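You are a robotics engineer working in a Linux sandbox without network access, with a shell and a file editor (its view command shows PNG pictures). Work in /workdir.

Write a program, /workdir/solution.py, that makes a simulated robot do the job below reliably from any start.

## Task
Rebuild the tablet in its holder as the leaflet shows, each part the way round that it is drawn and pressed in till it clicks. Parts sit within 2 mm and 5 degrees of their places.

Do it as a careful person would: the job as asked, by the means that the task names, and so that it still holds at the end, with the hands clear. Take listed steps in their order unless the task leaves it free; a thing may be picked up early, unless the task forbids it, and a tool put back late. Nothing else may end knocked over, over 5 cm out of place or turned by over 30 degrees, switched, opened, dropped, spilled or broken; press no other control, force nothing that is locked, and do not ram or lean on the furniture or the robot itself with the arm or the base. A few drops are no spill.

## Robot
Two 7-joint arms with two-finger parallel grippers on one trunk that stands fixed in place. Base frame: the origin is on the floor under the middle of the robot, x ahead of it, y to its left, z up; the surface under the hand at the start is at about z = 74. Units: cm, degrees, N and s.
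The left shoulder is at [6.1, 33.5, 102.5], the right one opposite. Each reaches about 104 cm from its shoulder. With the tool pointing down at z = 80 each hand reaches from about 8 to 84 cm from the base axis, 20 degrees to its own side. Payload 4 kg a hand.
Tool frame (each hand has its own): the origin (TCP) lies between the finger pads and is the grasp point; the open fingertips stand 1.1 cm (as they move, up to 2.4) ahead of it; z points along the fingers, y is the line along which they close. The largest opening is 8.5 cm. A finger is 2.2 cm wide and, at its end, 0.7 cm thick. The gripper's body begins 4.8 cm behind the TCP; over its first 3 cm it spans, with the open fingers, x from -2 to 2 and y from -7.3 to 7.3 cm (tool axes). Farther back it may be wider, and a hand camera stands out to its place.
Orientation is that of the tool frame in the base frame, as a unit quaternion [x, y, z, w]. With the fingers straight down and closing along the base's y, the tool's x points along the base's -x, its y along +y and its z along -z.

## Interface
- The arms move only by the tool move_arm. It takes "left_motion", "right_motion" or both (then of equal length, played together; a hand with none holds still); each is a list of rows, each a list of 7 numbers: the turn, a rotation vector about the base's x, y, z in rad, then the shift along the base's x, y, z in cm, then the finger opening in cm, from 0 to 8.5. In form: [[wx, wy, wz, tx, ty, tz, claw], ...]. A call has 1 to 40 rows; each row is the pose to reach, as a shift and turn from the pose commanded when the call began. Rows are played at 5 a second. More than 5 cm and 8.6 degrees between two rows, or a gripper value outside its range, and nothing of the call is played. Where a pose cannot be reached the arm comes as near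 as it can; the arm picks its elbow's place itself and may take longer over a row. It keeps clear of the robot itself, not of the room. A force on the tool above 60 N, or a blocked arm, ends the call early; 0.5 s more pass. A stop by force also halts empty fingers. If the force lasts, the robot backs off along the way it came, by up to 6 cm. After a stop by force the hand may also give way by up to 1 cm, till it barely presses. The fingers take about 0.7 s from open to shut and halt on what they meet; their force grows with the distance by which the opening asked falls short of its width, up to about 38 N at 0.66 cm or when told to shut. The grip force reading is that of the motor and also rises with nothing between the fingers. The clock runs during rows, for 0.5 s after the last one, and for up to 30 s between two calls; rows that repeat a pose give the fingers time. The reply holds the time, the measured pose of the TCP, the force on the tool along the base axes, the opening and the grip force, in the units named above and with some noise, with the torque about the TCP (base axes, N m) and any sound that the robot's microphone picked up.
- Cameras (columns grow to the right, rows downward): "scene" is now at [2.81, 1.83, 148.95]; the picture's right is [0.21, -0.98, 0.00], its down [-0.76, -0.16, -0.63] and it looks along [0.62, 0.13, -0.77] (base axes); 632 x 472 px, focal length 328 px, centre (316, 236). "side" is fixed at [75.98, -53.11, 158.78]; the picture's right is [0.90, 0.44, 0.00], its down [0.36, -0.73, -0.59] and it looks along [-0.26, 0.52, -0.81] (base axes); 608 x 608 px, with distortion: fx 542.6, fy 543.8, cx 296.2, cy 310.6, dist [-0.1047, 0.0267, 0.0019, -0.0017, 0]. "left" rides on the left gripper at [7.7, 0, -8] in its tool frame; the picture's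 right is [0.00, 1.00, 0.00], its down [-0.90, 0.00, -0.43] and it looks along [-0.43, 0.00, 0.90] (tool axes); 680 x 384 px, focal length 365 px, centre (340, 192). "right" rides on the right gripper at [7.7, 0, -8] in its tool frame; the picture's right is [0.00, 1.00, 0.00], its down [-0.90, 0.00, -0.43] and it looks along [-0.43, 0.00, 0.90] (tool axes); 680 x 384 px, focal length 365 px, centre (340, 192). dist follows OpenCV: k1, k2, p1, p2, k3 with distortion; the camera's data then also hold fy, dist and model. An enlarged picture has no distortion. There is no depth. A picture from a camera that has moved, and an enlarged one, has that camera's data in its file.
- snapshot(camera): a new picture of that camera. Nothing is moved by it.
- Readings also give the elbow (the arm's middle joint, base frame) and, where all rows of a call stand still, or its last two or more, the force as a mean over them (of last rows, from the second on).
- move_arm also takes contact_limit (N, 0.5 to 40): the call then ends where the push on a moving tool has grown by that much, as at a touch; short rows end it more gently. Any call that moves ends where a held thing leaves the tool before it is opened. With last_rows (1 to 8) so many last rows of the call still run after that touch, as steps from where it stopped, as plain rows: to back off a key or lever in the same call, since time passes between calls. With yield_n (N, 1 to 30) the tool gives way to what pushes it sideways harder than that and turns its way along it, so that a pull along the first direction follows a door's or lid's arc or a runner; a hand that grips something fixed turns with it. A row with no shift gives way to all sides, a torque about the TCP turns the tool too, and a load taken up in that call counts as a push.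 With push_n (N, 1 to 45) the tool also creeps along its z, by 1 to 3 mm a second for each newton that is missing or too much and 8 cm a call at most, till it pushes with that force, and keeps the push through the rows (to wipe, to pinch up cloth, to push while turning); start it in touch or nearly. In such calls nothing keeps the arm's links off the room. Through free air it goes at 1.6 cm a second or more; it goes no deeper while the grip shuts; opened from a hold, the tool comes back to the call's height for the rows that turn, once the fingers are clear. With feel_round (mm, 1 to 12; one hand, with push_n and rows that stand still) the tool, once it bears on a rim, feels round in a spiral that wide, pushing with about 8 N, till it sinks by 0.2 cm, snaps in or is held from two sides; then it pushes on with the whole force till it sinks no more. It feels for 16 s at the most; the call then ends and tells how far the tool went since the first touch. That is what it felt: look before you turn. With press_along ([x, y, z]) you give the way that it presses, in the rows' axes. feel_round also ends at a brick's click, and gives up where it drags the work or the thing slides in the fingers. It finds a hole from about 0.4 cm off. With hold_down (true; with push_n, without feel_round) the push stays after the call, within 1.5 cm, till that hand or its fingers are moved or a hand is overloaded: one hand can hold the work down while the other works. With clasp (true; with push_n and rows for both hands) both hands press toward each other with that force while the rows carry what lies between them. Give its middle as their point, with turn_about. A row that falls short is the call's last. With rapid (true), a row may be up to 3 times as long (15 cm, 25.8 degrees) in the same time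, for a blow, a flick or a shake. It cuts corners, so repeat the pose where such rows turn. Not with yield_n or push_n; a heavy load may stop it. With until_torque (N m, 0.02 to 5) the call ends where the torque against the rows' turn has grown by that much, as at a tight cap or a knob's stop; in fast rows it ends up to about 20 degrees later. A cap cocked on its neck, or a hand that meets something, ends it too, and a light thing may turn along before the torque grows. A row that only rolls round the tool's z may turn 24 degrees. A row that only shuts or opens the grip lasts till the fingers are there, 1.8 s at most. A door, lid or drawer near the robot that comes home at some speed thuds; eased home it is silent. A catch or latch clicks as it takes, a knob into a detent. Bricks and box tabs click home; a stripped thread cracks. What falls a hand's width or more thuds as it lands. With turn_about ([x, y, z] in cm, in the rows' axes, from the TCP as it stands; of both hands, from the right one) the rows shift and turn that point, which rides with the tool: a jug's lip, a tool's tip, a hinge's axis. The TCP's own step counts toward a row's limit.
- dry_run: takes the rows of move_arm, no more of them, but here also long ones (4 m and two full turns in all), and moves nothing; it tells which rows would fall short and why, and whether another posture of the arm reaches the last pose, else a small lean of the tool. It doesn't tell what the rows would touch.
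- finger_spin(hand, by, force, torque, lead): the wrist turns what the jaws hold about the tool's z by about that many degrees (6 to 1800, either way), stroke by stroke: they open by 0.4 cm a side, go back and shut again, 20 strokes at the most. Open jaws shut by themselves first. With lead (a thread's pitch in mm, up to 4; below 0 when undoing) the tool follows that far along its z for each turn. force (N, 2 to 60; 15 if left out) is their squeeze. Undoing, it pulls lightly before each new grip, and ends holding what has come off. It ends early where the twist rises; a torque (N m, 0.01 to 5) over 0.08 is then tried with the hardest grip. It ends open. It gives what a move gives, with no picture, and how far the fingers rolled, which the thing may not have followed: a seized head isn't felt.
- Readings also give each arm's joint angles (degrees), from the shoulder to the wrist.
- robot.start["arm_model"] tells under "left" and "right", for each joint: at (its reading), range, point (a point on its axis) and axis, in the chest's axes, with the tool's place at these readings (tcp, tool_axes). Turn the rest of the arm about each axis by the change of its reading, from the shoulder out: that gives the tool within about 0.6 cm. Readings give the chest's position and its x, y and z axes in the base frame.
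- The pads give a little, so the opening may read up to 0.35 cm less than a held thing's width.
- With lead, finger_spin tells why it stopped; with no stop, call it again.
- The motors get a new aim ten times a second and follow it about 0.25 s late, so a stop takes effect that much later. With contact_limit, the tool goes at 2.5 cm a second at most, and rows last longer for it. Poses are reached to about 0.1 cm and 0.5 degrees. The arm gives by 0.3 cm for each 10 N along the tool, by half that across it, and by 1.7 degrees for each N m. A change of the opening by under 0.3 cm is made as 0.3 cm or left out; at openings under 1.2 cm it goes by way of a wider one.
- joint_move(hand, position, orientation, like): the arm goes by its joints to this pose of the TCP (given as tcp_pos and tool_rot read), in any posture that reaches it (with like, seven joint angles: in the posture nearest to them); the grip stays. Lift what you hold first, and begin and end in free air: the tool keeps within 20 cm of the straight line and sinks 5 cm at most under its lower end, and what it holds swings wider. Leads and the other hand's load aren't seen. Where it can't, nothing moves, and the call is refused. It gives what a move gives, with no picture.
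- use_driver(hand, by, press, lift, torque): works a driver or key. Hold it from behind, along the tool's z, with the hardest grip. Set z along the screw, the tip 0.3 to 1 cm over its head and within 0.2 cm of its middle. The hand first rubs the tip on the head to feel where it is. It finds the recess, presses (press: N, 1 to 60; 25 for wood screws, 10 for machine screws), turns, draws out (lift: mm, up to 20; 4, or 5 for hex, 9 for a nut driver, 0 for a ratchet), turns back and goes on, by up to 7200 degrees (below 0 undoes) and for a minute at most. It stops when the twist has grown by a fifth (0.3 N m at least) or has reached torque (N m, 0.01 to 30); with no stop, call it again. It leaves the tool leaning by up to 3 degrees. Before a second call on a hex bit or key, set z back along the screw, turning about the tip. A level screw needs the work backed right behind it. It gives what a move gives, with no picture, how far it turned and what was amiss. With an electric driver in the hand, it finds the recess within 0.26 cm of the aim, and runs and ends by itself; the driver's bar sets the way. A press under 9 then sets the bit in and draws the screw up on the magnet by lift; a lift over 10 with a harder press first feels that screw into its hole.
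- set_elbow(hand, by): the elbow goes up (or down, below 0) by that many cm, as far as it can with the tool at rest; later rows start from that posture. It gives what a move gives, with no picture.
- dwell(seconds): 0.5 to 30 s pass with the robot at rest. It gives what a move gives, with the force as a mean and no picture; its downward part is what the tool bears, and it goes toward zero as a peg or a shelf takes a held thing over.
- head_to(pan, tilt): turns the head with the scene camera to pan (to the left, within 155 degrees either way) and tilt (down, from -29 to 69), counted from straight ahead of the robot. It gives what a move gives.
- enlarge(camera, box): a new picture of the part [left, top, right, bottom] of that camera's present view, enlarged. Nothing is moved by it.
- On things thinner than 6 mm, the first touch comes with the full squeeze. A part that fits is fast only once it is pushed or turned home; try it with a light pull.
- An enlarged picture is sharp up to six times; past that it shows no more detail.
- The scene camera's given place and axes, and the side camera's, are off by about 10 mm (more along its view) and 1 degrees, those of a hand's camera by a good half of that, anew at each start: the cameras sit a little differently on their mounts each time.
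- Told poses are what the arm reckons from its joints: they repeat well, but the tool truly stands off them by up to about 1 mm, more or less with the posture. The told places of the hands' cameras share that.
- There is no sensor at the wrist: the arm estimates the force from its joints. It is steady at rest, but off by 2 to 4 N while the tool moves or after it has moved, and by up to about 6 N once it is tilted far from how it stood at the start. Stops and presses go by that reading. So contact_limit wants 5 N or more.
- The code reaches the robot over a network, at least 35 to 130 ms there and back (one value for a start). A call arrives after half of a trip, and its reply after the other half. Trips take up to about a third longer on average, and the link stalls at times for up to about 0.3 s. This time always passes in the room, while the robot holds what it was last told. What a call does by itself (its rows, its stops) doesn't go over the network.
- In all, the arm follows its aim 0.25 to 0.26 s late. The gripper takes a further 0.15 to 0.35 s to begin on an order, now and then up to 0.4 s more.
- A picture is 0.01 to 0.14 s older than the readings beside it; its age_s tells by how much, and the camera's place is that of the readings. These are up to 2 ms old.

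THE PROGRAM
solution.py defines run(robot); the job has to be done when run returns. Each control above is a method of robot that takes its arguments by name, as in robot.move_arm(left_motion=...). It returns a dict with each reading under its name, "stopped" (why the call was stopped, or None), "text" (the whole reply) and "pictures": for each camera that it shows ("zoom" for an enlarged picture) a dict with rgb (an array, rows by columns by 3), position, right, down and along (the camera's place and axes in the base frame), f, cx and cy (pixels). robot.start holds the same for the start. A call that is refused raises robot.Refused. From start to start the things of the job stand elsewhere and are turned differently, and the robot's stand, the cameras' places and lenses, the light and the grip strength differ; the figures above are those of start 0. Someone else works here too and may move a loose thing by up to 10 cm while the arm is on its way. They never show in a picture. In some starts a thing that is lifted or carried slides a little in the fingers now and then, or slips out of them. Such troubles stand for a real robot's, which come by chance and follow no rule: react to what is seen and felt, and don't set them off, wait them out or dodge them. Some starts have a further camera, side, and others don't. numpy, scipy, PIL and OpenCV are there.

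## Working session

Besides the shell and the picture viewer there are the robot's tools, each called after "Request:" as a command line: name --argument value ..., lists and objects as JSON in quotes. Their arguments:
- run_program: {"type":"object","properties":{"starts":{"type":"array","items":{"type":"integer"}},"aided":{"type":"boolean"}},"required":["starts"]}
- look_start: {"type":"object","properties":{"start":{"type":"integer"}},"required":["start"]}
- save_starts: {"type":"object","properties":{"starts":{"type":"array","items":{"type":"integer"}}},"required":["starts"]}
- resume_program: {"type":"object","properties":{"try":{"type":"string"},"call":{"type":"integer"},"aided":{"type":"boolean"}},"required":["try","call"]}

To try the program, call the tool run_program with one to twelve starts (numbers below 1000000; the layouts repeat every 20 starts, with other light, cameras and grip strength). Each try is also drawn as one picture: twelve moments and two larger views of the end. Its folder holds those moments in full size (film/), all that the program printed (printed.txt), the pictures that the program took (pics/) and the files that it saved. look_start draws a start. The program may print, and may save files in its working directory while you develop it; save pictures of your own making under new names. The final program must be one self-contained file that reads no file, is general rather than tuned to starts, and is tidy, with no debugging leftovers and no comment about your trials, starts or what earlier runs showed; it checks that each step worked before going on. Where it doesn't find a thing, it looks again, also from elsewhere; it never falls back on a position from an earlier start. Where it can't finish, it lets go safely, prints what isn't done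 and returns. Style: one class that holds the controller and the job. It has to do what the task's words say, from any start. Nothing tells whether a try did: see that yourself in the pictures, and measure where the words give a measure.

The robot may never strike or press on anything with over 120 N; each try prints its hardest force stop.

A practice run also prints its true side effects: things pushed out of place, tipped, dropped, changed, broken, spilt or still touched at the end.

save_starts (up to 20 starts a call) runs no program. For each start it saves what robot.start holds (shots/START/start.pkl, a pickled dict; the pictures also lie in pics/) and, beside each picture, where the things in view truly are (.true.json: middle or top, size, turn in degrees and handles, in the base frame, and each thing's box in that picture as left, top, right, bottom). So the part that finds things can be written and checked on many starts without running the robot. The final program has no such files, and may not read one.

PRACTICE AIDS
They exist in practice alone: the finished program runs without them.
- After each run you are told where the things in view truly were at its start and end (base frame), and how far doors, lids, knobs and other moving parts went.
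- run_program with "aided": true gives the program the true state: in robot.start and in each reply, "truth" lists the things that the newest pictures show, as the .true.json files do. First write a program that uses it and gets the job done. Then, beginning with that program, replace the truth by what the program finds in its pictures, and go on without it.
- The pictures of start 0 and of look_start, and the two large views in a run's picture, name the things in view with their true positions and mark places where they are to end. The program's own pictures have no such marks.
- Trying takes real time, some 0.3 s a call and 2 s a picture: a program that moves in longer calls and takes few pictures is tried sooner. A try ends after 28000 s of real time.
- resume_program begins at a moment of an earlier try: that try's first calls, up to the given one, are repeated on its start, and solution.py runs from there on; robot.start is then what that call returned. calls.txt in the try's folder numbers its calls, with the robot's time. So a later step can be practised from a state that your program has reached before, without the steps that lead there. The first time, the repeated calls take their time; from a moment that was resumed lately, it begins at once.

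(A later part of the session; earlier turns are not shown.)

```bash
cd /workdir && sed -n 330,660p src/c_job.py
```

```text
        return pose @ turn(z=(turned + slack) % thing.span - slack - turned)

    def in_tablet(self, place, margin=0.0):
        return outside(TABLET.shapes[0], carry_points(inverse(self.poses[TABLET.name]), place)[:2]) < margin

    def occupied(self, place):
        """Whether the tablet or a loose part is known to lie at a place."""
        return self.in_tablet(place, 0.5) or any(
            outside(other.shapes[0], carry_points(inverse(pose), place)[:2]) < 0.1
            for other, _, _ in STEPS for pose in self.loose[other.name])

    def survey(self, place, things):
        """Looks round a place for things, and notes where they lie."""
        hand = self.nearer_hand(np.r_[place[:2], 76])
        place = np.r_[place[:2], hand.floor + (STAND if things == [COVER] else PEDESTAL)]
        wide = self.view_from_above(hand, place, 36 if things[0].half.max() > 3 else 32)
        for thing in things:
            for score, guess in search([wide], thing.shapes, place, 18, thing.span)[:4]:
                if score < 0.15 or not self.missing(thing):
                    break
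                if self.occupied(guess[:3, 3]):
                    continue
                view = self.look(hand, thing, guess, 1.0)
                fits = [fit([view], thing.edges, at_height(view, guess, height), 0.8, [1, 1, 0.1, 0, 0, 8])
                        for height in (place[2], hand.floor + (MAT + TABLE) / 2 - thing.foot)]
                pose, match = max(fits, key=lambda entry: entry[1] + 0.12 * (entry is fits[0]))
                if match > thing.likeness:
                    self.loose[thing.name].append(self.as_drawn(thing, pose))

    def survey_table(self):
        tablet = self.poses[TABLET.name]
        things = list({step[0].name: step[0] for step in STEPS if step[0] is not COVER}.values())
        for place, large in (((27, -1, 0), False), ((-27, 2, 0), True)):
            self.survey(carry_points(tablet, place), [t for t in things if (t.half.max() > 3) == large])

    def find(self, thing):
        """Where a part of this kind lies face up; looks for it if that is not known."""
        side = -1 if thing.half.max() > 3 else 1
        places = [(28, 20), (34, 10), (28, 30)] if thing is COVER else []
        places += [(side * u, v) for u, v in ((27, -1), (34, 7), (34, -10), (18, -12), (18, 4), (0, -4), (0, -18),
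                                              (46, -4), (-22, -4))]
        for u, v in places:
            if self.loose[thing.name]:
                break
            self.survey(carry_points(self.poses[TABLET.name], (u, v, 0)), [thing])
        if not self.loose[thing.name]:
            raise Setback("it is not to be seen")
        self.work.last_seen = self.loose[thing.name][-1][:3, 3]
        return self.loose[thing.name].pop()

    def overview(self, start, end):
        """Takes a picture of the way from one place to another, to tell later what has changed there."""
        hand = self.nearer_hand(start)
        middle = np.r_[(start + end)[:2] / 2 - (3, 0), hand.floor]
        self.park(hand)  # coming from there, the arm casts the same shadow each time
        self.work.before = Record(hand=hand, middle=middle, start=start, view=self.view_from_above(hand, middle, 42))

    def trace(self, thing):
        """Finds a part that has gone astray by what has changed on the table. Gives how it lies, and its pose."""
        work, before = self.work, self.work.before
        self.park(before.hand)
        view = self.view_from_above(before.hand, before.middle, 42)
        patches = changes(before.view, view, before.middle[2] - 0.5)
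        for patch in patches:
            patch.share = patch.area / np.prod(2 * thing.half)
            patch.vacated = norm((patch.place - before.start)[:2]) < 1
            patch.place = at_height(view, shift(*patch.place), self.ground(patch.place))[:3, 3]
        patches = sorted((patch for patch in patches if patch.share > 0.04), key=lambda patch: norm(
            patch.place - work.last_seen) + 20 * patch.vacated + 40 * max(0, 0.5 - patch.share))
        spots = [(patch.place, max(0.9, patch.radius - thing.half.max())) for patch in patches[:3]]
        for place, radius in spots + [(np.r_[work.last_seen[:2], self.ground(work.last_seen)], 3.0)]:
            found = self.recognise(thing, place, radius + 0.4 * norm(thing.half), view)
            if found is not None:
                work.last_seen = found[1][:3, 3]
                return found
        self.survey(work.last_seen, [thing])
        for patch in patches[:1]:
            if self.missing(thing) and patch.share > 0.15 and not patch.vacated and self.count_try(patch.place) < 5:
                self.drag(shift(*patch.place), np.full(2, thing.half.min()), work.tries)
                raise Setback("it lies so that it cannot be made out")
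        return thing, self.find(thing)

    def ground(self, place):
        """About the height at which a part would lie at a place."""
        return (0.2 if self.in_tablet(place) else TABLE + 0.4) + self.holder[2, 3]

    def recognise(self, thing, place, radius, overview):
        """Looks round a place for a part that may lie any way up. Gives how it lies and its pose, or None."""
        hand, views, found = self.nearer_hand(place), [], [(1.15, None)]
        over = self.above(hand, place, 26, lean=12)
        for stand in (over, self.beside(hand, over)):
            self.travel(hand, stand, claw=8.5)
            views.append(self.look(hand, thing, shift(*place), radius + 0.5 * norm(thing.half)))
        for lie in lies_of(thing)[:1 if thing is COVER else None]:
            for score, guess in search(views[:1], lie.shapes, place, radius, lie.span)[:2]:
                if score < 0.3:
                    continue
                pose, match = locate(views, lie, guess, hand.floor + np.arange(-2.1, 2, 0.4))
                face = carry_points(pose, floor_grid(lie.half, 8) + [0, 0, lie.height])
                middle, new = face.mean((0, 1)), sample(overview.changed, project(overview, face)).mean() > 0.3
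                by_stand = norm((middle - self.work.before.start)[:2])
                if lie is thing:
                    shows = score > 0.4 and markings(views, thing, pose) > 0.45
                else:
                    shows = stands_out(views[0], lie, pose)
                    if abs(middle[2] - hand.floor - PEDESTAL) < 0.3:  # it may be an empty stand
                        shows &= new and by_stand > 0.8
                ground = 0 if self.in_tablet(middle, -0.4) else MAT if by_stand < 2.2 else TABLE
                possible = (shows and match > 0.68 and pose[2, 3] + lie.foot > hand.floor + ground - 0.4
                            and (new or not self.occupied(middle)))
                LOGREC(thing, lie, score, match, new, possible, pose)
                if possible:
                    found.append((score + match + 0.3 * (lie is thing), (lie, self.as_drawn(lie, pose))))
        return max(found, key=lambda entry: entry[0])[1]

    def sight(self, hand, thing, pose, margin=1.0, depth=0.0):
        """Looks at a part that should lie near a pose, within `depth` of its height. Gives the picture and its pose."""
        view = self.look(hand, thing, pose, margin)
        spread = [1, 1, 0.15, 0.7, 0.4, 3] if thing is COVER else [1, 1, depth, 0, 0, 5]
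        fits = [fit([view], thing.edges, pose, 0.8 * margin, spread)]
        if fits[0][1] < thing.likeness:
            radius = margin + 1 + 0.3 * thing.half.max()
            view = self.look(hand, thing, pose, radius + 0.5)
            for _, guess in search([view], thing.shapes, pose[:3, 3], radius, thing.span)[:3]:
                turned = (yaw_of(guess) - yaw_of(pose) + thing.span / 2) % thing.span - thing.span / 2
                if abs(turned) < 50:
                    guess = levelled(shift(*guess[:3, 3]) @ turn(z=yaw_of(pose) + turned))
                    fits.append(fit([view], thing.edges, guess, 0.4, spread))
                    break
        pose, match = best_of(fits)
        if match < 0.75 * thing.likeness:
            raise Setback("it does not lie where it should")
        return view, pose

    def measure(self, hand, thing, pose, over):
        """A lying part's exact pose, from two pictures; the hand ends `over` it."""
        views, rays = [], []
        for stand in (self.beside(hand, over), over):
            self.travel(hand, stand)
            view, pose = self.sight(hand, thing, pose, depth=0.3)
            views.append(view)
            rays.append((pose[:3, 3] - view.pose[:3, 3], view.pose[:3, 3]))
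        (first, start), (second, end) = rays
        pose[:3, 3] = end + np.linalg.lstsq(np.c_[second, -first], start - end, rcond=None)[0][0] * second
        pose, match = fit(views, thing.edges, pose, 0.15, [0.3, 0.3, 0.3, 0, 0, 2])
        if match < 0.6 or not TABLE - 0.3 < pose[2, 3] + thing.foot - hand.floor < 2:
            raise Setback("it does not lie flat where it was seen")
        for height in hand.floor + np.array([PEDESTAL, MAT, TABLE]):
            if abs(pose[2, 3] - height) < 0.15:
                pose = at_height(views[-1], pose, (pose[2, 3] + height) / 2)
        return pose

    def free_spot(self, hand):
        """A bare spot of the table before the tablet that both hands reach."""
        spots = [self.poses[TABLET.name] @ shift(u, v, TABLE) for u in (-4, 0, 4) for v in (-12, -16)]
        view, costs = self.view_from_above(hand, spots[2][:3, 3], 28), []
        for spot in spots:
            colours = sample(softened(view, spot[:3, 3], 0.2), project(view, carry_points(spot, floor_grid((3, 3), 3))))
            far = max(self.stretch(each, shift(z=HOVER + 2.5) @ spot @ DOWN) for each in self.hands)
            costs.append(abs(colours - np.median(colours, axis=(0, 1))).max() + 10 * max(0, abs(far - 66) - 4))
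        return spots[np.argmin(costs)]

    # ------------------------------------------------------------ handling parts

    def plan(self, thing, pose, goal, steepest, axes, aside=np.eye(4)):
        """The hand and grip that take a part from its pose to the goal with the least lean, or None."""
        plans = []
        low = thing.low if abs(pose[2, 3] - self.holder[2, 3] - PEDESTAL) < 0.4 else min(-0.06, thing.low + 0.2)
        for hand, axis, flip, lean, roll in itertools.product(
                self.hands, axes, (0, 180), range(-steepest, steepest + 1, 2), (0, -3, 3, -6, 6)):
            grip, width = grip_on(thing, axis, flip, lean, low - 0.003 * abs(lean), roll)
            ends = [shift(z=HOVER) @ end @ aside @ grip for end in (pose, goal)]
            stretch = max(self.stretch(hand, end) for end in ends)
            if stretch <= FULL_REACH and all(self.reaches(hand, end, FULL_REACH) for end in ends):
                wrists = [self.posture(hand, end)[1] for end in ends]
                cost = (max(lean, -2 * lean) + 8 * abs(roll) + 2 * hand.parked + 8 * max(0, stretch - EASY_REACH)
                        + 0.02 * abs(wrists[0] - wrists[1]) + 0.01 * abs(wrists[0] - 180)
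                        + 0.03 * max(0, 30 - min(wrists), max(wrists) - 270))
                plans.append(Record(cost=cost, hand=hand, grip=aside @ grip, width=width))
        return min(plans, key=lambda plan: plan.cost, default=None)

    def approach(self, pose, plan):
        """Takes the open hand to where it will come at a part from."""
        if plan is None:
            raise Setback("it is out of reach")
        over = shift(z=HOVER) @ pose @ plan.grip
        if over[2, 2] > -0.7:
            over = shift(z=2.5) @ pose @ plan.grip @ shift(z=-HOVER)
        self.travel(plan.hand, over, claw=min(8.5, plan.width + 0.8))
        return over

    def grasp(self, thing, pose, plan, slack):
        """Feels down beside a part whose size is known to within `slack`, grips it and lifts it, and it alone."""
        hand, target = plan.hand, pose @ plan.grip
        self.feel(hand, target, 9)
        short, opening = self.tool(hand)[2, 3] - target[2, 3], hand.claw
        if short > thing.height + slack - 0.37:
            raise Setback("there is no room for the fingers")
        for height in max(0, short - 0.15), short + 0.27:  # the second is clear of the pockets' rims
            self.move(hand, shift(z=height) @ target, claw=plan.width - slack - 0.05, rest=3)
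            if not self.holds(hand) or abs(self.width(hand) - plan.width) > slack:
                break
            before = self.look(hand)
            hand.held = inverse(before.tool) @ pose
            self.move(hand, shift(z=short + 0.9) @ target, pace=0.45)
            if not comes_along(before, self.look(hand), thing, pose):
                return
            self.move(hand, shift(z=height) @ target, pace=0.3)
            self.move(hand, hand.aim, claw=opening, rest=3)
            hand.held = None
        raise Setback("the grip missed it")

    def pick(self, thing, pose, plan):
        """Measures a lying part, grips it, lifts it and notes how it sits in the fingers."""
        over, hand = self.approach(pose, plan), plan.hand
        pose = self.measure(hand, thing, pose, over)
        lifted = shift(z=max(1.2, hand.floor + CARRY - pose[2, 3])) @ pose @ plan.grip
        self.move(hand, lifted, rest=0)
        self.grasp(thing, pose, plan, 0.25)
        hand.held = hand.held @ turn(z=-yaw_of(plan.grip @ hand.held))
        if not self.look_at_held(hand, thing):
            raise Setback("the grip missed it")
        self.move(hand, lifted, pace=0.7, rest=0)

    def look_at_held(self, hand, thing):
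        """Checks that a part is still held, and notes how. Gives whether it could be seen."""
        if not self.holds(hand):
            raise Setback("it slipped out of the fingers")
        view = self.look(hand, thing, self.tool(hand) @ hand.held)
        pose, match = best_of(fit([view], thing.edges, view.tool @ hand.held, reach, [0.2, 0.2, 0, 0, 0, 0.1])
                              for reach in (0.4, 1.0))
        if match > 0.5:
            hand.held = inverse(view.tool) @ pose
        return match > 0.5

    def set_down(self, hand, thing, goal, base=None):
        """Carries a held part over the goal, lowers it and lets go. With a base the goal is a place in that."""
        place = goal if base is None else self.poses[base.name] @ goal
        height = max(hand.floor, place[2, 3]) + CARRY
        self.move(hand, *[levelled(end, height) @ inverse(hand.held) for end in (hand.aim @ hand.held, place)],
                  pace=3.0, rest=2)
        self.look_at_held(hand, thing)
        ground = place[2, 3] + 0.03
        if base is not None:
            place = self.refresh(hand, base, thing, self.tool(hand) @ hand.held) @ goal
            ground = self.poses[base.name][2, 3] + thing.clear
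        target = place @ inverse(hand.held)
        target = shift(z=max(0, ground - lowest(target, self.width(hand)))) @ target
        self.move(hand, shift(z=0.5) @ target, pace=0.5, contact_limit=10)
        self.move(hand, target, pace=0.15)
        self.release(hand)
        return place

    def release(self, hand, opening=0.3):
        """Opens the fingers a little and lifts them."""
        if hand.held is not None:
            self.work.last_seen, hand.held = (hand.aim @ hand.held)[:3, 3], None
        with suppress(Setback):
            self.move(hand, hand.aim, claw=min(8.5, self.width(hand) + opening), rest=3)
        self.lift(hand)

    def bring(self, thing, pose, base, seat):
        """Lays a part in its place, by way of the table if no one grip suits both ends. Gives the hand."""
        goal, axes = shift(z=DETENT) @ seat, thing.across
        place = self.poses[base.name] @ goal
        plan = self.plan(thing, pose, place, 16, axes)
        if cost_of(plan) > (99 if thing is BOARD else 20):
            spot = self.free_spot(self.nearer_hand(pose[:3, 3]))
            relays = [(self.plan(thing, pose, rest, 30, axes), self.plan(thing, rest, place, 30, axes), rest)
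                      for rest in (spot @ turn(z=yaw) for yaw in (0, 70, -70))]
            first, second, rest = min(relays, key=lambda relay: cost_of(*relay[:2]))
            if cost_of(first, second) + 10 < cost_of(plan):
                self.pick(thing, pose, first)
                pose, plan = self.set_down(first.hand, thing, rest), second
        self.pick(thing, pose, plan)
        self.set_down(plan.hand, thing, goal, base)
        return plan.hand

    # ------------------------------------------------------------ parts that have gone astray

    def count_try(self, place):
        """How often the part has been found at this place before."""
        work = self.work
        work.tries = work.tries + 1 if norm((place - work.astray)[:2]) < 0.8 else 0
        work.astray = place
        return work.tries

    def drag(self, top, half, choice):
        """Moves a part towards open ground: drawn by its top or swept along, the best way or one that is next best."""
        tablet, place = self.poses[TABLET.name], top[:3, 3]
        u, v, _ = carry_points(inverse(tablet), place)
        homeward = tablet[:2, :2] @ ((3.1 * np.sign(u) - u, -1.5 - v) if self.in_tablet(place) else (-u, -14 - v))
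        lure = 0.04 * homeward / norm(homeward) + 0.5 * top[:2, 2]

        def cost(way):
            stations = [shift(*far * way) @ levelled(top) for far in (1.3, 2.6)]
            return np.mean([clutter(self.work.before.view, station, half + 0.5) for station in stations]) - lure @ way

        way = sorted((turn(z=angle)[:2, 0] for angle in range(0, 360, 45)), key=cost)[2 * choice % 7]
        ahead, sink = min(0.6, 0.7 * half.min()), 0
        if choice % 2 and not self.in_tablet(place) and half.max() < 3:
            ahead, sink = -half.max() - 1.3, 0.3
        spot = shift(*place[:2] + ahead * way, place[2] - sink) @ turn(z=yaw_of(tablet))
        self.draw(self.nearer_hand(place), spot, shift(*(2.6 - min(0, ahead)) * way), 0, 0.5)

    def grips_by_room(self, lie, block, pose):
        """The ways to grip a block, as axis and shift from its middle; those with most room for the fingers first."""
        grips = []
        for (axis, across), side in itertools.product(zip("uv", np.eye(2)), (0, -1, 1)):
            along = across[::-1]
            aside = shift(*side * along * max(0.75, 0.6 * block.half @ along))
            fingers = [pose @ aside @ shift(*way * across * (block.half + 0.65)) for way in (-1, 1)]
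            cost = max(clutter(self.work.before.view, finger, 0.55 * across + 1.1 * along) for finger in fingers)
            if block.half @ across < 3.9:
                grips.append((cost + 0.03 * abs(side) + 0.03 * (axis not in lie.across), axis, aside))
        return [grip[1:] for grip in sorted(grips, key=lambda grip: grip[0])]

    def clear_away(self, block, pose, axis, aside, rests):
        """Takes whatever fills a block to one of some poses on open ground. Gives that pose."""
        plan, rest = min(((self.plan(block, pose, rest, 30, axis, aside), rest) for rest in rests),
                         key=lambda entry: cost_of(entry[0]))
        over, hand = self.approach(pose, plan), plan.hand
        self.grasp(block, pose, plan, 0.55)
        self.move(hand, shift(z=-2) @ over, pace=0.5)
        return self.set_down(hand, block, rest)

    def turning_spot(self, spot, across):
        """The hand that can lean far over at a spot, its heading there, and how a part has to lie for it."""
        hand = max(self.hands, key=lambda each: norm(spot[:3, 3] - each.shoulder))
        for angle in (25, 15, 5, -5):
            heading = shift(*spot[:3, 3]) @ turn(z=-angle * hand.side)
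```

```bash
cd /workdir && sed -n 660,960p src/c_job.py
```

```text
            heading = shift(*spot[:3, 3]) @ turn(z=-angle * hand.side)
            if self.stretch(hand, heading @ turn(z=180) @ tips_at(CAMERA_OVER, 2, 0)) > 38:
                break
        return hand, heading, heading @ turn(z=-90 * (across == "u"))

    def turn_over(self, hand, thing, lie, pose, heading):
        """Grips a part that stands on an edge or lies face down, leans the hand far over and lets it topple."""
        across = lie.across[0]
        first, last = (0, CAMERA_OVER) if lie.height > thing.height else (CAMERA_OVER, CAMERA_UNDER)
        grip, width = grip_on(lie, across, 180, first, -0.08)
        to_end = max(0, lie.half["vu".index(across)] - 0.9) * grip[:2, 2]
        self.pick(lie, pose, Record(hand=hand, grip=shift(*-to_end) @ grip, width=width))
        target = heading @ turn(z=180 * (last > 0)) @ tips_at(last, self.width(hand), 0)
        foot = carry_points(target @ hand.held, corners_of(lie, 0))[:, 2].min()
        target = shift(z=0.1 + max(0, heading[2, 3] - foot)) @ target
        height = max(hand.floor + 5, target[2, 3] + 3)
        self.move(hand, *[shift(z=height - end[2, 3]) @ end for end in (hand.aim, target)], pace=3.0)
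        self.feel(hand, target)
        self.release(hand, 1.2)

    def fetch(self, thing, lie, pose, base, seat):
        """Lays a part that has gone astray in its place; tries another way each time. Gives the hand."""
        rounds, tries = divmod(self.count_try(pose[:3, 3]), 3)
        block, upright = block_round(lie, pose)
        grips = self.grips_by_room(lie, block, upright)
        if tries == 2 or not grips:
            self.drag(pose @ shift(z=lie.height), block.half, rounds)
            raise Setback("it had to be drawn clear")
        axis, aside = grips[(2 * rounds + tries) % len(grips)]
        if lie is not thing:
            hand, heading, rest = self.turning_spot(self.free_spot(self.nearer_hand(pose[:3, 3])), lie.across[0])
            self.clear_away(block, upright, axis, aside, [rest, rest @ turn(z=180)])
            self.turn_over(hand, thing, lie, rest, heading)
            self.work.tries = -1
            raise Setback("it had to be turned over")
        self.work.stuck = False
        if tilt_of(pose) > 6 or aside[:2, 3].any() or axis not in thing.across:
            if thing is BOARD:  # it is too thin to be taken up again from the table
                place = self.poses[base.name] @ seat
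                self.clear_away(block, upright, axis, aside, [place @ shift(z=0.4), place @ shift(0, -5, 0.3)])
                raise Setback("it had to be laid on the tablet")
            spot = self.free_spot(self.nearer_hand(pose[:3, 3]))
            pose = self.clear_away(block, upright, axis, aside, [spot @ turn(z=yaw) for yaw in (0, 70, -70)])
        return self.bring(thing, levelled(pose), base, seat)

    # ------------------------------------------------------------ pressing

    def pressing_pose(self, hand, spot, claw=0.0):
        """The pose in which a hand's fingertips touch a spot; spread ones stand side by side along u."""
        wrist = self.posture(hand, hand.aim)[1]
        poses = [(max(lean, -2 * lean) + 0.02 * abs(self.posture(hand, pose)[1] - wrist), pose)
                 for lean in range(-12, 41, 2) for spin in ((90, 270) if claw > 1 else (0, 90, 180, 270))
                 for pose in [spot @ turn(z=spin) @ tips_at(lean, claw, CORNER if lean == 0 else 0)]
                 if self.reaches(hand, shift(z=HOVER) @ pose)]
        if not poses:
            raise Setback("a place is out of reach")
        return min(poses, key=lambda entry: entry[0])[1]

    @staticmethod
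    def dive(hand, depth):
        """The shift that presses straight down: the arm's give would else push outward."""
        inward = hand.shoulder[:2] - hand.aim[:2, 3]
        return shift(*0.2 * depth * inward / norm(inward), -depth)

    def draw(self, hand, spot, way, claw, depth):
        """Sets the fingertips on what lies at a spot, presses as far as `depth` and draws that along."""
        touch = self.pressing_pose(hand, spot, claw)
        self.travel(hand, shift(z=HOVER) @ touch, claw=claw)
        if not self.feel(hand, self.dive(hand, 0.35) @ touch, 8):
            depth += 0.25
        if depth > 0.35:
            self.move(hand, self.dive(hand, depth - 0.35) @ hand.aim, pace=0.3)
        with suppress(Setback):
            self.move(hand, way @ hand.aim, pace=0.12 + 0.05 * norm(to_vector(inverse(touch) @ way @ touch)[:3]),
                      rest=2, contact_limit=14)
        self.lift(hand)

    def hover(self, hand, thing, pose):
        """Takes a hand over a part, and so far back that its fingers do not hide the part."""
        claw = thing.spread * (thing is COVER)
        over = shift(z=HOVER + 2 * (thing is COVER)) @ self.pressing_pose(hand, levelled(pose) @ shift(z=thing.height), claw)
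        corners = carry_points(inverse(over) @ pose, corners_of(thing, 0.3))
        hidden = np.max(1.2 - 0.61 * (corners[:, 2] - 2.5) - corners[:, 0]) * (claw == 0)
        self.travel(hand, self.leaned(hand, over @ shift(-np.clip(hidden, 0, 3)), pose[:3, 3]), claw=claw)

    def misfit(self, hand, thing, base, seat, pose):
        """Looks at a part near a pose: where it and its place are, how far it is off and turned, and if it is face up."""
        self.hover(hand, thing, pose)
        place = (self.poses[base.name] if thing is COVER else self.refresh(hand, base, thing, pose)) @ seat
        view, pose = self.sight(hand, thing, levelled(pose, place[2, 3]), 2.0 if thing is COVER else 0.7)
        error = to_vector(inverse(place) @ pose)
        return Record(pose=pose, place=place, way=-error[:2], off=norm(error[:2]),
                      turned=abs(error[5]) * (thing.span > 1), face_up=markings([view], thing, pose) > 0.3)

    def square(self, hand, thing, base, seat, pose, sure):
        """Draws a part that lies at or beside its place into that place, harder while it sticks. Gives the place."""
        depth, last = 0.35, np.inf
        for attempt in range(6):
            seen = self.misfit(hand, thing, base, seat, pose)
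            if not (sure or seen.face_up):
                raise Setback("it does not seem to lie face up")
            slack = 0.12 + 0.025 * attempt
            if seen.off < slack and seen.turned < min(2.5 + 0.3 * attempt, np.degrees(slack / norm(thing.half))):
                return seen.place
            depth, last = min(1.2, depth + 0.4 * (seen.off > max(slack, 0.7 * last))), seen.off
            u, v = thing.presses[0]
            if thing is COVER and depth > 0.35:  # this eases its leading edge, which may have sunk behind the wall
                v = -4.9 * np.sign(seen.way[1])
            pose, lying = seen.place, levelled(seen.pose)
            goal = levelled(pose, lying[2, 3]) if thing.span > 1 else shift(*(pose - lying)[:2, 3]) @ lying
            self.draw(hand, lying @ shift(u, v, thing.height), goal @ inverse(lying), thing.spread, depth)
        self.work.stuck = True
        raise Setback("it does not go into its place")

    def press(self, hand, spot):
        """Presses on a spot with shut fingertips, harder and harder and giving way to the sides, till a click."""
        touch = self.pressing_pose(hand, spot)
        self.travel(hand, shift(z=HOVER) @ touch, claw=0)
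        self.move(hand, shift(z=0.4) @ touch, pace=2, rest=2)
        rest, clicks, aim, load = self.force(hand), self.clicks, touch, np.zeros(3)
        with suppress(Setback):
            while self.clicks == clicks and load[2] < 46 and aim[2, 3] > touch[2, 3] - 3.5:
                give = load[:2] - np.clip(load[:2], -2, 2)
                aim = shift(*give / 40) @ self.dive(hand, 0.4) @ aim
                stir = [shift(x, y) @ aim for x, y in 0.2 * np.array([(1, 0), (0, 1), (-1, 0), (0, -1)]) if load[2] > 24]
                self.move(hand, aim, *stir, aim, pace=0.3, rest=0)
                load = self.force(hand) - rest
            self.move(hand, touch, pace=0.5, rest=0)
        self.lift(hand)

    def press_home(self, hand, thing, base, place):
        """Presses a part in; if one has popped out meanwhile, also those near it."""
        spots = [place @ shift(u + aside, v + aside, thing.height)
                 for (u, v), aside in zip(thing.presses * 3, (0, 0.15, -0.15))]
        others = [self.poses[into.name] @ seat @ shift(*other.presses[0], other.height)
                  for other, into, seat in self.done if (base is COVER) == (COVER in (other, into))]
        others.sort(key=lambda spot: norm(spot[:3, 3] - place[:3, 3]))
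        for spot in spots + others[:4] * (self.work.popped and thing is not COVER):
            if self.clicks <= len(self.done):
                self.press(hand, spot)
        if self.clicks <= len(self.done):
            raise Setback("it does not click in")

    # ------------------------------------------------------------ the back cover

    @staticmethod
    def hinged(cover, tilt):
        """A pose of the cover with its near edge raised about its far edge."""
        return cover @ shift(*FAR_EDGE) @ turn(x=-tilt) @ shift(*-FAR_EDGE)

    @staticmethod
    def under_edge(grip, pitch, width, back=0.0):
        """A grip on the cover's near edge, opened about its lower pad, drawn back and pitched about that edge."""
        return (shift(*NEAR_EDGE) @ turn(x=-pitch) @ shift(*-NEAR_EDGE) @ grip
                @ shift(0, (width - THICKNESS) / 2, tip(THICKNESS) - tip(width) - back))

    def pinch_cover(self, hand, cover):
        """Slides a finger under the cover's near edge, shuts the grip and raises that edge."""
        grip = shift(*NEAR_EDGE) @ SIDEWAYS @ shift(0, THICKNESS / 2, 1.9 - tip(THICKNESS))
        ready = shift(z=-0.15) @ cover @ self.under_edge(grip, 34, 3.0)
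        before = cover @ shift(y=-3.2) @ inverse(cover) @ ready
        self.travel(hand, before, claw=3.0)
        self.move(hand, ready, pace=0.8)
        self.play(hand, [(cover @ self.under_edge(grip, 34, width), width) for width in (2.8, 2.5, 2.2, 2.0, 2.0)])
        rows = []
        for share in np.linspace(0, 1, 13)[1:]:
            pitch = 34 * (1 - share)
            width = (THICKNESS + 1.9 * np.sin(np.radians(pitch))) / np.cos(np.radians(pitch))
            rows.append((self.hinged(cover, 16 * share) @ self.under_edge(grip, pitch, width), width - 0.4 if width > 1.6 else 0))
        self.play(hand, rows + rows[-1:] * 2)
        if abs(self.width(hand) - THICKNESS) > 0.25:
            raise Setback("the grip missed it")
        hand.held = inverse(grip)

    def carry_cover(self, hand, cover, seat):
        """Draws the cover back from the leaflet's side and takes it over the tablet."""
        height = cover[2, 3] + 1.5
        back = levelled(shift(y=cover[1, 3] - seat[1, 3]) @ seat @ shift(y=-1), height)
        stations = [levelled(cover, height), shift(*back[:2, 3] - cover[:2, 3] + [3, 0]) @ levelled(cover, height), back]
        stations += [shift(y=share * (seat[1, 3] - back[1, 3])) @ back for share in (0.25, 0.5, 0.75, 1)]
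        tools = [next(tool for tilt in range(16, 80, 4) for tool in [self.hinged(station, tilt) @ inverse(hand.held)]
                      if self.stretch(hand, tool) > 34 or tilt > 70) for station in stations]
        self.move(hand, *tools, pace=2.0, rest=0)
        self.move(hand, shift(z=0.8) @ self.hinged(seat, 13) @ inverse(hand.held), pace=1.0, rest=2)

    def lay_cover(self, hand, seat):
        """Sets the held cover's far edge on the tablet and lets its near edge slide off the finger."""
        other, expected = self.hands[0], self.tool(hand) @ hand.held
        self.view_from_above(other, expected[:3, 3], 30)
        view = self.look(other, COVER, expected, 2.0)
        pose, match = best_of(fit([view], COVER.edges, expected @ shift(y=slid), 1.0, [1, 1, 0.3, 3, 3, 3])
                              for slid in (0, 1.2))
        if match > 0.4:
            hand.held = inverse(self.tool(hand)) @ pose
        grip = inverse(hand.held)
        depth = carry_points(grip, (0, 0, tip(THICKNESS)))[1] - NEAR_EDGE[1]
        self.move(hand, shift(z=0.05) @ self.hinged(seat, 13) @ grip, pace=0.2)
        hand.held, self.work.last_seen = None, seat[:3, 3]
        rows = [(self.hinged(seat, 13) @ self.under_edge(grip, 0, width), width) for width in (1.3, 1.9, 2.5, 3, 3)]
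        for share in np.linspace(0, 1, 9)[1:]:
            rows.append((self.hinged(seat, 13 - 3.5 * share) @ self.under_edge(grip, 32 * share, 3), 3))
        for share in np.linspace(0, 1, 13)[1:]:
            rows.append((self.hinged(seat, 9.5 - 6 * share) @ self.under_edge(grip, 32 + 8 * share, 3, share * depth), 3))
        self.play(hand, rows)
        self.move(hand, seat @ shift(y=-1.5, z=0.2) @ inverse(seat) @ hand.aim, pace=0.3, rest=0)
        self.move(hand, shift(-2, 0, 8) @ hand.aim)

    def bring_cover(self, cover, seat):
        """Lays the cover on the tablet. Gives the hand that is nearer to it."""
        hand = self.hands[1]
        over = self.leaned(hand, cover @ shift(0, -3, 14) @ turn(z=270) @ DOWN, cover[:3, 3])
        cover = self.measure(hand, COVER, cover, over)
        self.pinch_cover(hand, cover)
        self.carry_cover(hand, cover, seat)
        self.lay_cover(hand, seat @ shift(y=0.15))  # too far is easier to put right than too near
        return self.nearer_hand(seat[:3, 3])

    # ------------------------------------------------------------ the job

    def lay_in(self, thing, base, seat):
        """Gets a part to its place from wherever it is. Gives the hand at work, and the pose if it lay there already."""
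        place, fresh = self.poses[base.name] @ seat, self.work.before is None
        if fresh:
            lie, pose = thing, self.find(thing)
            self.overview(pose[:3, 3], place[:3, 3])
        else:
            lie, pose = self.trace(thing)
        error = to_vector(inverse(place) @ pose)
        far, angle = (8, 60) if thing is BOARD else (0.6 * thing.half.min(), 20)
        near = norm(error[:2]) < far and abs(error[5]) * (thing.span > 1) < angle and self.in_tablet(pose[:3, 3])
        if lie is thing and near and (thing is COVER or not self.work.stuck):
            return self.nearer_hand(place[:3, 3]), levelled(pose, place[2, 3])
        if thing is COVER:
            return self.bring_cover(pose, place), None
        return self.bring(thing, pose, base, seat) if fresh else self.fetch(thing, lie, pose, base, seat), None

    def fit_part(self, thing, base, seat):
        """One attempt at a step, from whatever state the last one left."""
        hand = self.nearer_hand(carry_points(self.poses[base.name], seat[:3, 3]))
        if self.clicks <= len(self.done):
            hand, found = self.lay_in(thing, base, seat)
            pose = self.poses[base.name] @ seat if found is None else found
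            place = self.square(hand, thing, base, shift(z=DETENT) @ seat, pose, found is not None)
            self.press_home(hand, thing, base, place)
        seen = self.misfit(hand, thing, base, seat, self.poses[base.name] @ seat)
        if seen.off > 0.2 or seen.turned > 5:
            self.clicks -= seen.off > 0.5
            raise Setback("it does not sit right in its place")
        self.poses[thing.name] = seen.pose

    def recover(self):
        """Puts down what is held and lifts the hands."""
        for hand in self.hands:
            if hand.held is not None and self.holds(hand):
                with suppress(Setback):
                    drop = hand.floor + TABLE - lowest(hand.aim, self.width(hand))
                    self.move(hand, shift(z=drop) @ hand.aim, pace=0.3, contact_limit=6)
            if not hand.parked:
                self.release(hand)

    def prepare(self):
        for hand in self.hands:
            self.park(hand)
        self.find_tablet()
        for hand in self.hands:
            self.calibrate(hand)
        self.survey_table()

    def persist(self, name, task, *arguments):
        """Tries a task a few times. Gives whether it worked."""
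        self.work = self.new_work()
        for _ in range(ATTEMPTS):
            try:
                task(*arguments)
                return True
            except (Setback, self.robot.Refused) as trouble:
                print(f"{name}: {trouble}")
                self.recover()
        return False

    def do_step(self, step):
        return self.persist(step[0].name, self.fit_part, *step)

    def run(self):
        if self.persist(TABLET.name, self.prepare):
            for step in STEPS:
                if not self.do_step(step):
                    break
                self.done.append(step)
        for hand in self.hands:
            with suppress(self.robot.Refused):
                self.park(hand)
        left = [step[0].name for step in STEPS[len(self.done):]]
        print("Not fitted: " + ", ".join(left) if left else "The tablet is rebuilt.")


def run(robot):
    Rebuild(robot).run()
```

```bash
cd /workdir && cat dev/debug.py dev/build.py dev/p_drop.py dev/t8.py dev/rv.py dev/st.sh dev/sum.py dev/ed.py
```

```text
# ======== development hooks ========
import builtins, time as _time, pickle as _pickle
np.set_printoptions(precision=2, suppress=True, linewidth=220)
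_LOG = open("log.txt", "w"); _VIEWS = []; _J = [None]
def log(*a):
    builtins.print("%6.1f" % _J[0].reply["time_s"], *a, file=_LOG); _LOG.flush()
def _v(p): return to_vector(p).round(2)
def _wrap(name, after):
    orig = getattr(Rebuild, name)
    def f(self, *a, **k):
        try: r = orig(self, *a, **k)
        except Setback as e:
            if name in ("play", "fit_part", "prepare"): log("  !!", name, e)
            if name == "play": _play(self, None, *a, **k)
            raise
        try: after(self, r, *a, **k)
        except Exception as e: log('  hook', name, repr(e))
        return r
    setattr(Rebuild, name, f)
_init = Rebuild.__init__
def _i(self, robot): _init(self, robot); _J[0] = self
Rebuild.__init__ = _i
_fit = fit
def fit(views, edges, pose, reach, spread):
    r = _fit(views, edges, pose, reach, spread)
    if edges is COVER.edges: log('   coverfit', _v(r[0]), '%.2f' % r[1])
    for v in views[-1:]:
        if getattr(v, "best", (0, 0, -1))[2] < r[1] or len(views) > 1: v.best = (edges, r[0], r[1], pose)
    return r
def _look(self, v, hand, thing=None, pose=None, margin=0):
    import inspect
    v.tag = "%d %s %s %s" % (len(_VIEWS), inspect.stack()[2].function, hand.name[0], thing.name if thing else ""); v.t = self.reply["time_s"]
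    _VIEWS.append(v); v.truth = list(_TRUTH)
    if thing is not None and thing.name == "back cover": log("   truth", [(t["centre"], t["yaw"], t["tilt"]) for t in _TRUTH if t["name"] == "back cover"])
    if VERBOSE > 1: log("      mount", _v(inverse(v.tool) @ v.told))
    for o in _VIEWS[-40:-39]: _VIEWS[-40] = Record(**{**vars(o), 'rgb': o.rgb.astype(np.uint8), 'clear': o.clear.astype(np.uint8)})
_wrap("look", _look)
def _play(self, r, hand, rows, **k):
    t = self.reply["text"]; extra = [l for l in t.split("\n") if l and not l.startswith(("left", "right", "time", "chest", "head", "stops so far", "stopped in"))]
    if "short" in t: extra += [l for l in t.split("\n") if "short" in l]
    if extra: log("   text:", [e[:200] for e in extra])
    if VERBOSE:
        import inspect
        fn = [s.function for s in inspect.stack()[2:6] if s.function not in ("f", "move", "travel")][:1]
        log("     ", fn, hand.name[0], "err", self.tool(hand)[:3, 3] - hand.aim[:3, 3], "F", self.force(hand), "w", self.width(hand), self.reply[hand.name + "_grip_force"], "q", np.round(self.reply[hand.name + "_joint angles"]).astype(int))
VERBOSE = 1; STOP_AT_FAILURE = False
_wrap("play", _play)
_wrap("find_tablet", lambda s, r: log("tablet", _v(s.poses["tablet"])))
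_wrap("calibrate", lambda s, r, h: log("eye", h.name, _v(h.eye), "tablet", _v(s.poses["tablet"])))
_se = Rebuild.solve_eye
def _solve(hand, sightings, tablet, floor=None):
    r = _se(hand, sightings, tablet, floor)
    if len(sightings) >= 5 or floor: log("  solve", _v(hand.eye), _v(r), floor)
    if floor:
        for t, s in sightings: log("      res", _v(inverse(r) @ t @ hand.eye @ s))
    return r
Rebuild.solve_eye = staticmethod(_solve)
_wrap("survey", lambda s, r, p, things: log("survey", p, {t.name: [(_v(q)[[0, 1, 2, 5]]).tolist() for q in s.loose[t.name]] for t in things}))
_wrap("plan", lambda s, r, t, p, g, *a: log("PLAN", t.name, r and (r.hand.name, "cost %.1f" % r.cost, "w", r.width, "post", s.posture(r.hand, g @ r.grip)[0][3:])))
_wrap("measure", lambda s, r, h, t, p, o, level=1: log("  measured", _v(r), "z-floor %.2f" % (r[2, 3] - h.floor), "match %.2f" % _VIEWS[-1].best[2]))
_wrap("pick", lambda s, r, t, p, plan: log("  held", _v(plan.grip @ plan.hand.held), "match %.2f" % _VIEWS[-1].best[2], "w", s.width(plan.hand)))
_lah = Rebuild.look_at_held
def _lah2(s, h, t):
    old = h.held
    try: return _lah(s, h, t)
    finally: log("  slid", _v(inverse(old) @ h.held), "match %.2f" % getattr(_VIEWS[-1], "best", (0, 0, -1))[2], "w", s.width(h))
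Rebuild.look_at_held = _lah2
_rf = Rebuild.refresh
def _rf2(s, h, b, *a):
    old = s.poses[b.name]; r = _rf(s, h, b, *a)
    if b is BOARD: return r
    log("  refresh", h.name[0], b.name, _v(inverse(old) @ r)[[0, 1, 2, 5]], "holder", _v(inverse(s.holder) @ r)[[0, 1, 5]] if b is TABLET else "", "match %.2f" % _VIEWS[-1].best[2]); return r
Rebuild.refresh = _rf2
_wrap("misfit", lambda s, r, *a: log("  CHECK", _v(inverse(r.place) @ r.pose)[[0, 1, 2, 5]], "match %.2f" % _VIEWS[-1].best[2], "" if r.face_up else "NOT FACE UP"))
_wrap("draw", lambda s, r, h, p, way, c, d: log("  DRAW", (way @ p - p)[:2, 3], d))
_wrap("prepare", lambda s, r: None)
_wrap("press", lambda s, r, *a: log("  PRESS clicks", s.clicks, "of", len(s.done) + 1))
_wrap("free_spot", lambda s, r, *a: log("  RELAY", _v(inverse(s.poses["tablet"]) @ r)))
_wrap("fit_part", lambda s, r, *a: None)
for _n in ("pinch_cover", "carry_cover", "lay_cover"): _wrap(_n, lambda s, r, *a, _n=_n: log("  done", _n, [(h.name, _v(h.held)) for h in s.hands if h.held is not None]))
def _truth(name): return [(t["centre"], t["yaw"], t["tilt"]) for t in _TRUTH if name.split()[-1] in t["name"] and name.split()[0] in t["name"]]
def _kind(t, lie): return "UP" if lie is t else "EDGE" if lie.height > t.height else "DOWN"
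def LOGREC(t, lie, score, match, new, ok, pose): log("     lie", _kind(t, lie), "%.2f %.2f new %.2f" % (score, match, new), int(ok), _v(pose).round(1))
def LOGRISE(stayed, rose): log("  rise: stayed %.0f rose %.0f" % (stayed, rose), "ALONG" * int(rose > 1.5 * stayed + 10))
_ch = changes
def changes(*a):
    r = _ch(*a); log("  changes", [(round(float(p.area), 1), p.place[:2].round(1).tolist()) for p in sorted(r, key=lambda e: -e.area)[:5]]); return r
_wrap("recognise", lambda s, r, t, p, radius, o: log("  RECOGNISE", p, r and (_kind(t, r[0]), _v(r[1])), "truth", _truth(t.name)))
_wrap("drag", lambda s, r, p, h, c: log("  DRAG", p[:3, 3], c))
_wrap("turn_over", lambda s, r, *a: log("  TIPPED"))
_wrap("clear_away", lambda s, r, *a: log("  CLEARED"))
_wrap("grips_by_room", lambda s, r, lie, b, p: log("  GRIPS", s.work.tries, [a + "%+.1f" % q[:2, 3].sum() for a, q in r], "half", b.half, "at", _v(p)))
_ds = Rebuild.do_step
def _state(s): return dict(poses=s.poses, loose=s.loose, done=len(s.done), clicks=s.clicks, holder=s.holder, hands=[dict(floor=h.floor, eye=h.eye, aim=h.aim, claw=h.claw, parked=h.parked) for h in s.hands])
def _ds2(s, step):
    log("STEP", len(s.done), step[0].name, "call", _CALLS[0]); _pickle.dump(_state(s), open("state%02d.pkl" % len(s.done), "wb"))
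    if not _ds(s, step):
        log("GAVE UP", step[0].name); print("GAVE UP", step[0].name)
        if step[0] in (BOARD, COVER) or STOP_AT_FAILURE: return False
        s.clicks = len(s.done) + 1; s.poses[step[0].name] = s.poses[step[1].name] @ step[2]
    return True
Rebuild.do_step = _ds2
def restore(s, path):
    st = _pickle.load(open(path, "rb")); s.poses, s.loose, s.clicks = st["poses"], st["loose"], st["clicks"]; s.done = STEPS[:st["done"]]
    s.holder = st.get("holder", s.poses["tablet"]); [s.loose.setdefault(t[0].name, []) for t in STEPS]
    for h in s.hands: h.floor = s.holder[2, 3]
    for h, d in zip(s.hands, st["hands"]): vars(h).update(d)
def print(*a): _PRINTED.append(" ".join(map(str, a)))
_PRINTED = []
_CALLS = [0]
class _Counted:
    def __init__(self, r): self._r = r; self.start = r.start; self.Refused = r.Refused
    def __getattr__(self, n):
        f = getattr(self._r, n)
        def g(**k):
            _CALLS[0] += 1; r = f(**k)
            if "truth" in r and r.get("pictures"): _TRUTH[:] = r["truth"]["things"] if isinstance(r["truth"], dict) else r["truth"]
            return r
        return g
_TRUTH = []
def main(robot): Rebuild(robot).run()
def run(robot):
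    t0 = _time.time()
    try: main(_Counted(robot))
    except Exception as e:
        import traceback; log('!! CRASH', traceback.format_exc()); print('CRASH', repr(e))
    finally:
        builtins.print(len(_PRINTED), "lines;", [l for l in _PRINTED if "GAVE" in l or "CRASH" in l], _PRINTED[-1:])
        log("real", _time.time() - t0, "cpu", _time.process_time(), "views", len(_VIEWS))
        out = []
        for v in _VIEWS:
            d = dict(vars(v)); d.pop("changed", None); d["rgb"] = cv2.imencode(".jpg", v.rgb.astype(np.uint8), [1, 97, cv2.IMWRITE_JPEG_SAMPLING_FACTOR, cv2.IMWRITE_JPEG_SAMPLING_FACTOR_444])[1]; d["clear"] = cv2.imencode(".png", v.clear.astype(np.uint8))[1]
            out.append(d)
        _pickle.dump(out, open("views.pkl", "wb"))
import glob,sys
s=''.join(open(f).read() for f in sorted(glob.glob('/workdir/src/*.py')))
if 'final' in sys.argv: s=''.join(l for l in s.splitlines(True) if 'LOGR' not in l)
else: s+=open('/workdir/dev/debug.py').read()
for f in sys.argv[1:]:
    if f.endswith('.py'): s+=open(f).read()
open('/workdir/solution.py','w').write(s); compile(s,'solution.py','exec')

# practice only: lets each part fall once, somewhere on its way
_sd = Rebuild.set_down
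_RNG = [None]
DROP = set(range(17))
def _sd2(s, hand, thing, goal, base=None):
    if _RNG[0] is None: _RNG[0] = np.random.default_rng(int(abs(s.holder[0, 3] + s.holder[1, 3]) * 1000))
    rng = _RNG[0]
    if len(s.done) in DROP and not hasattr(s.work, "dropped"):
        s.work.dropped = True
        place = goal if base is None else s.poses[base.name] @ goal
        height = max(hand.floor, place[2, 3]) + CARRY
        rows = s.path(hand, hand.aim, *[levelled(end, height) @ inverse(hand.held) for end in (hand.aim @ hand.held, place)], pace=3.0)
        k = int(rng.integers(0, len(rows))); pitch = rng.uniform(25, 55) if rng.random() < 0.35 else 0
        log("  FORCED DROP row", k, "of", len(rows), "pitch %.0f" % pitch)
        if pitch:
            end = shift(z=0.5) @ rows[k][0] @ turn(y=pitch)
            if not s.reaches(hand, end): end = rows[k][0]
            rows = rows[:k + 1] + s.path(hand, rows[k][0], end); k = len(rows); rows += rows[-1:] * 3
        rows = rows[:k] + [(p, hand.claw + 1.0) for p, _ in (rows + rows[-1:] * 3)[k:k + 3]]
        s.play(hand, rows); raise Setback("dropped on purpose")
    return _sd(s, hand, thing, goal, base)
Rebuild.set_down = _sd2
ATTEMPTS = 12
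# offline test of recognition on stored views: usage t8.py RUN:START ...
exec(open('/workdir/dev/views.py').read().split("if __name__")[0])
P={p.name:p for p,_,_ in STEPS}
out=[]
for run in sys.argv[1:]:
    V=load(run); seen=set()
    floor=pickle.load(open(folder(run)+'/state01.pkl','rb'))['holder'][2,3]
    for i,v in enumerate(V[:-3]):
        w=v.tag.split(' ',3)
        if w[1]!='recognise' or w[3] in ('back cover','white plate'): continue
        thing=P[w[3]]; n=w[3].split()
        tr=[t for t in v.truth if n[0] in t['name'] and n[-1] in t['name']]
        second=[u for u in V[i+1:i+4] if u.tag.split(' ',3)[1:]==['sight',w[2],w[3]] and u.t-v.t<8]
        ray=v.pose[:3,:3]@np.r_[(np.array([340,192])-v.centre)/v.f,1]
        place=v.pose[:3,3]+ray*(floor-1-v.pose[2,3])/ray[2]
        key=(w[3],)+tuple(np.round(place[:2]/1.5))+tuple(round(t['tilt']/10) for t in tr)
        if key in seen or not second: continue
        seen.add(key); second=max(second,key=lambda u:norm(u.pose[:3,3]-v.pose[:3,3]))
        views=[unpack(v),unpack(second)]; radius=max(1.0,192/v.f*27-1.2*norm(thing.half)); t0=time.time(); rows=[]
        for lie in lies_of(thing):
            kind="UP" if lie is thing else "EDGE" if lie.height>thing.height else "DOWN"
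            for score,guess in search(views[:1],lie.shapes,place,radius,lie.span)[:2]:
                if score<0.25: continue
                pose,match=locate(views,lie,guess,floor+np.arange(-2.1,0.9,0.4))
                c=carry_points(pose,(0,0,lie.height/2))
                near=[t for t in tr if np.hypot(*(c[:2]-t['centre'][:2]))<0.6]
                extra=(markings(views,thing,pose),0) if lie is thing else stands_out(v,lie,pose)
                cover=sample(views[1].clear,project(views[1],c[None,None]))[0,0]
                rows.append(dict(run=run,i=i,name=w[3],kind=kind,score=score,match=match,extra=extra,tilt=tilt_of(pose),z=c[2],cover=cover,low=carry_points(pose,corners_of(lie,0))[:,2].min()-floor,truth=near and near[0],any=tr,xy=c[:2]))
        out+=rows; print(run,i,w[3],'%.1fs'%(time.time()-t0),flush=True)
        for u in views: u.rgb=cv2.imencode('.jpg',u.rgb.astype(np.uint8),[1,99])[1]; u.clear=cv2.imencode('.png',u.clear.astype(np.uint8))[1]
pickle.dump(out,open('/tmp/t8_%s.pkl'%sys.argv[1].replace(':','_'),'wb'))
# usage: rv.py RUN:START T [RUN:START T ...] -> the pair of recognise pictures last taken before T
exec(open('/workdir/dev/views.py').read().split("if __name__")[0])
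ims=[]; C={}
for run,t in zip(sys.argv[1::2],sys.argv[2::2]):
    if run not in C: C={run:load(run)}
    for v in [v for v in C[run] if ' recognise ' in v.tag and v.t<=float(t)+.1][-2:]:
        unpack(v); im=cv2.resize(v.rgb.astype(np.uint8),None,fx=.5,fy=.5,interpolation=cv2.INTER_AREA)
        cs,_=cv2.findContours(cv2.resize(v.clear,im.shape[1::-1]).astype(np.uint8),cv2.RETR_LIST,cv2.CHAIN_APPROX_SIMPLE); cv2.drawContours(im,cs,-1,(0,160,0),1)
        cv2.putText(im,'%s %d %s'%(run,v.t,v.pose[:3,3].round()),(3,14),0,0.42,(255,255,0),1); ims.append(im)
tile(ims,4)
#!/bin/bash
# usage: st.sh RUN:START STEP [lines] [skip]  -> condensed log of a step
n=${1%%:*}; st=${1#*:}; awk -v s=$2 '/ STEP /{on=($3==s)} on' /workdir/runs/$(printf %03d $n)_*start$st/log.txt | grep "RECOG\|GRIPS\|'feel\|'grasp\|DRAW\|'draw\|CHECK\|fit_part\|PRESS\|measured \[" | sed -E "s/np.float64//g; s/ +/ /g; s/\[ /[/g; s/ \]/]/g; s/ q \[.*//; s/array//; s/RECOGNISE \[[^]]*\]/REC/; s/ half.*//; s/-?0\. /0 /g; s/['(),]//g; s/!! fit_part/!!/" | cut -c1-115 | tail -n +${4:-1} | head -${3:-30}
# usage: sum.py RUN  -> short digest of each start of a run
import sys,glob,re
for d in sorted(glob.glob('/workdir/runs/%03d_*'%int(sys.argv[1]))):
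    try: L=open(d+'/log.txt').read().split('\n')
    except OSError: print(d,'no log'); continue
    print('==',d.split('/')[-1], [l.strip() for l in L if ' real ' in l]); step=''; row=[]
    for l in L:
        if ' STEP ' in l: step=' '.join(l.split()[2:-2])
        if '!!' in l or 'DRAW' in l or 'GAVE' in l or ('text:' in l and 'snap' not in l and 'stops so far' not in l): print('  ',step,'|',' '.join(l.split())[:170])
        if ' slid ' in l:
            v=[float(x) for x in re.search(r'\[(.*?)\]',l)[1].split()]
            if max(map(abs,v[:3]))>0.05 or abs(v[5])>1.5: print('  ',step,'|',' '.join(l.split()))
        if ' CHECK ' in l:
            v=[float(x) for x in re.search(r'\[(.*?)\]',l)[1].split()]; row.append('%d/%.1f'%(round(100*(v[0]**2+v[1]**2)**.5),abs(v[3])))
        if ' STEP ' in l: row.append('|')
    print('  ',' '.join(row))
class Ed:
    def __init__(self,p): self.p=p; self.s=open(p).read()
    def rep(self,old,new):
        assert self.s.count(old)==1,(self.s.count(old),old); self.s=self.s.replace(old,new); return self
    def between(self,a,b,new):
        i=self.s.index(a); j=self.s.index(b,i); self.s=self.s[:i]+new+self.s[j:]; return self
    def save(self): open(self.p,'w').write(self.s)
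```

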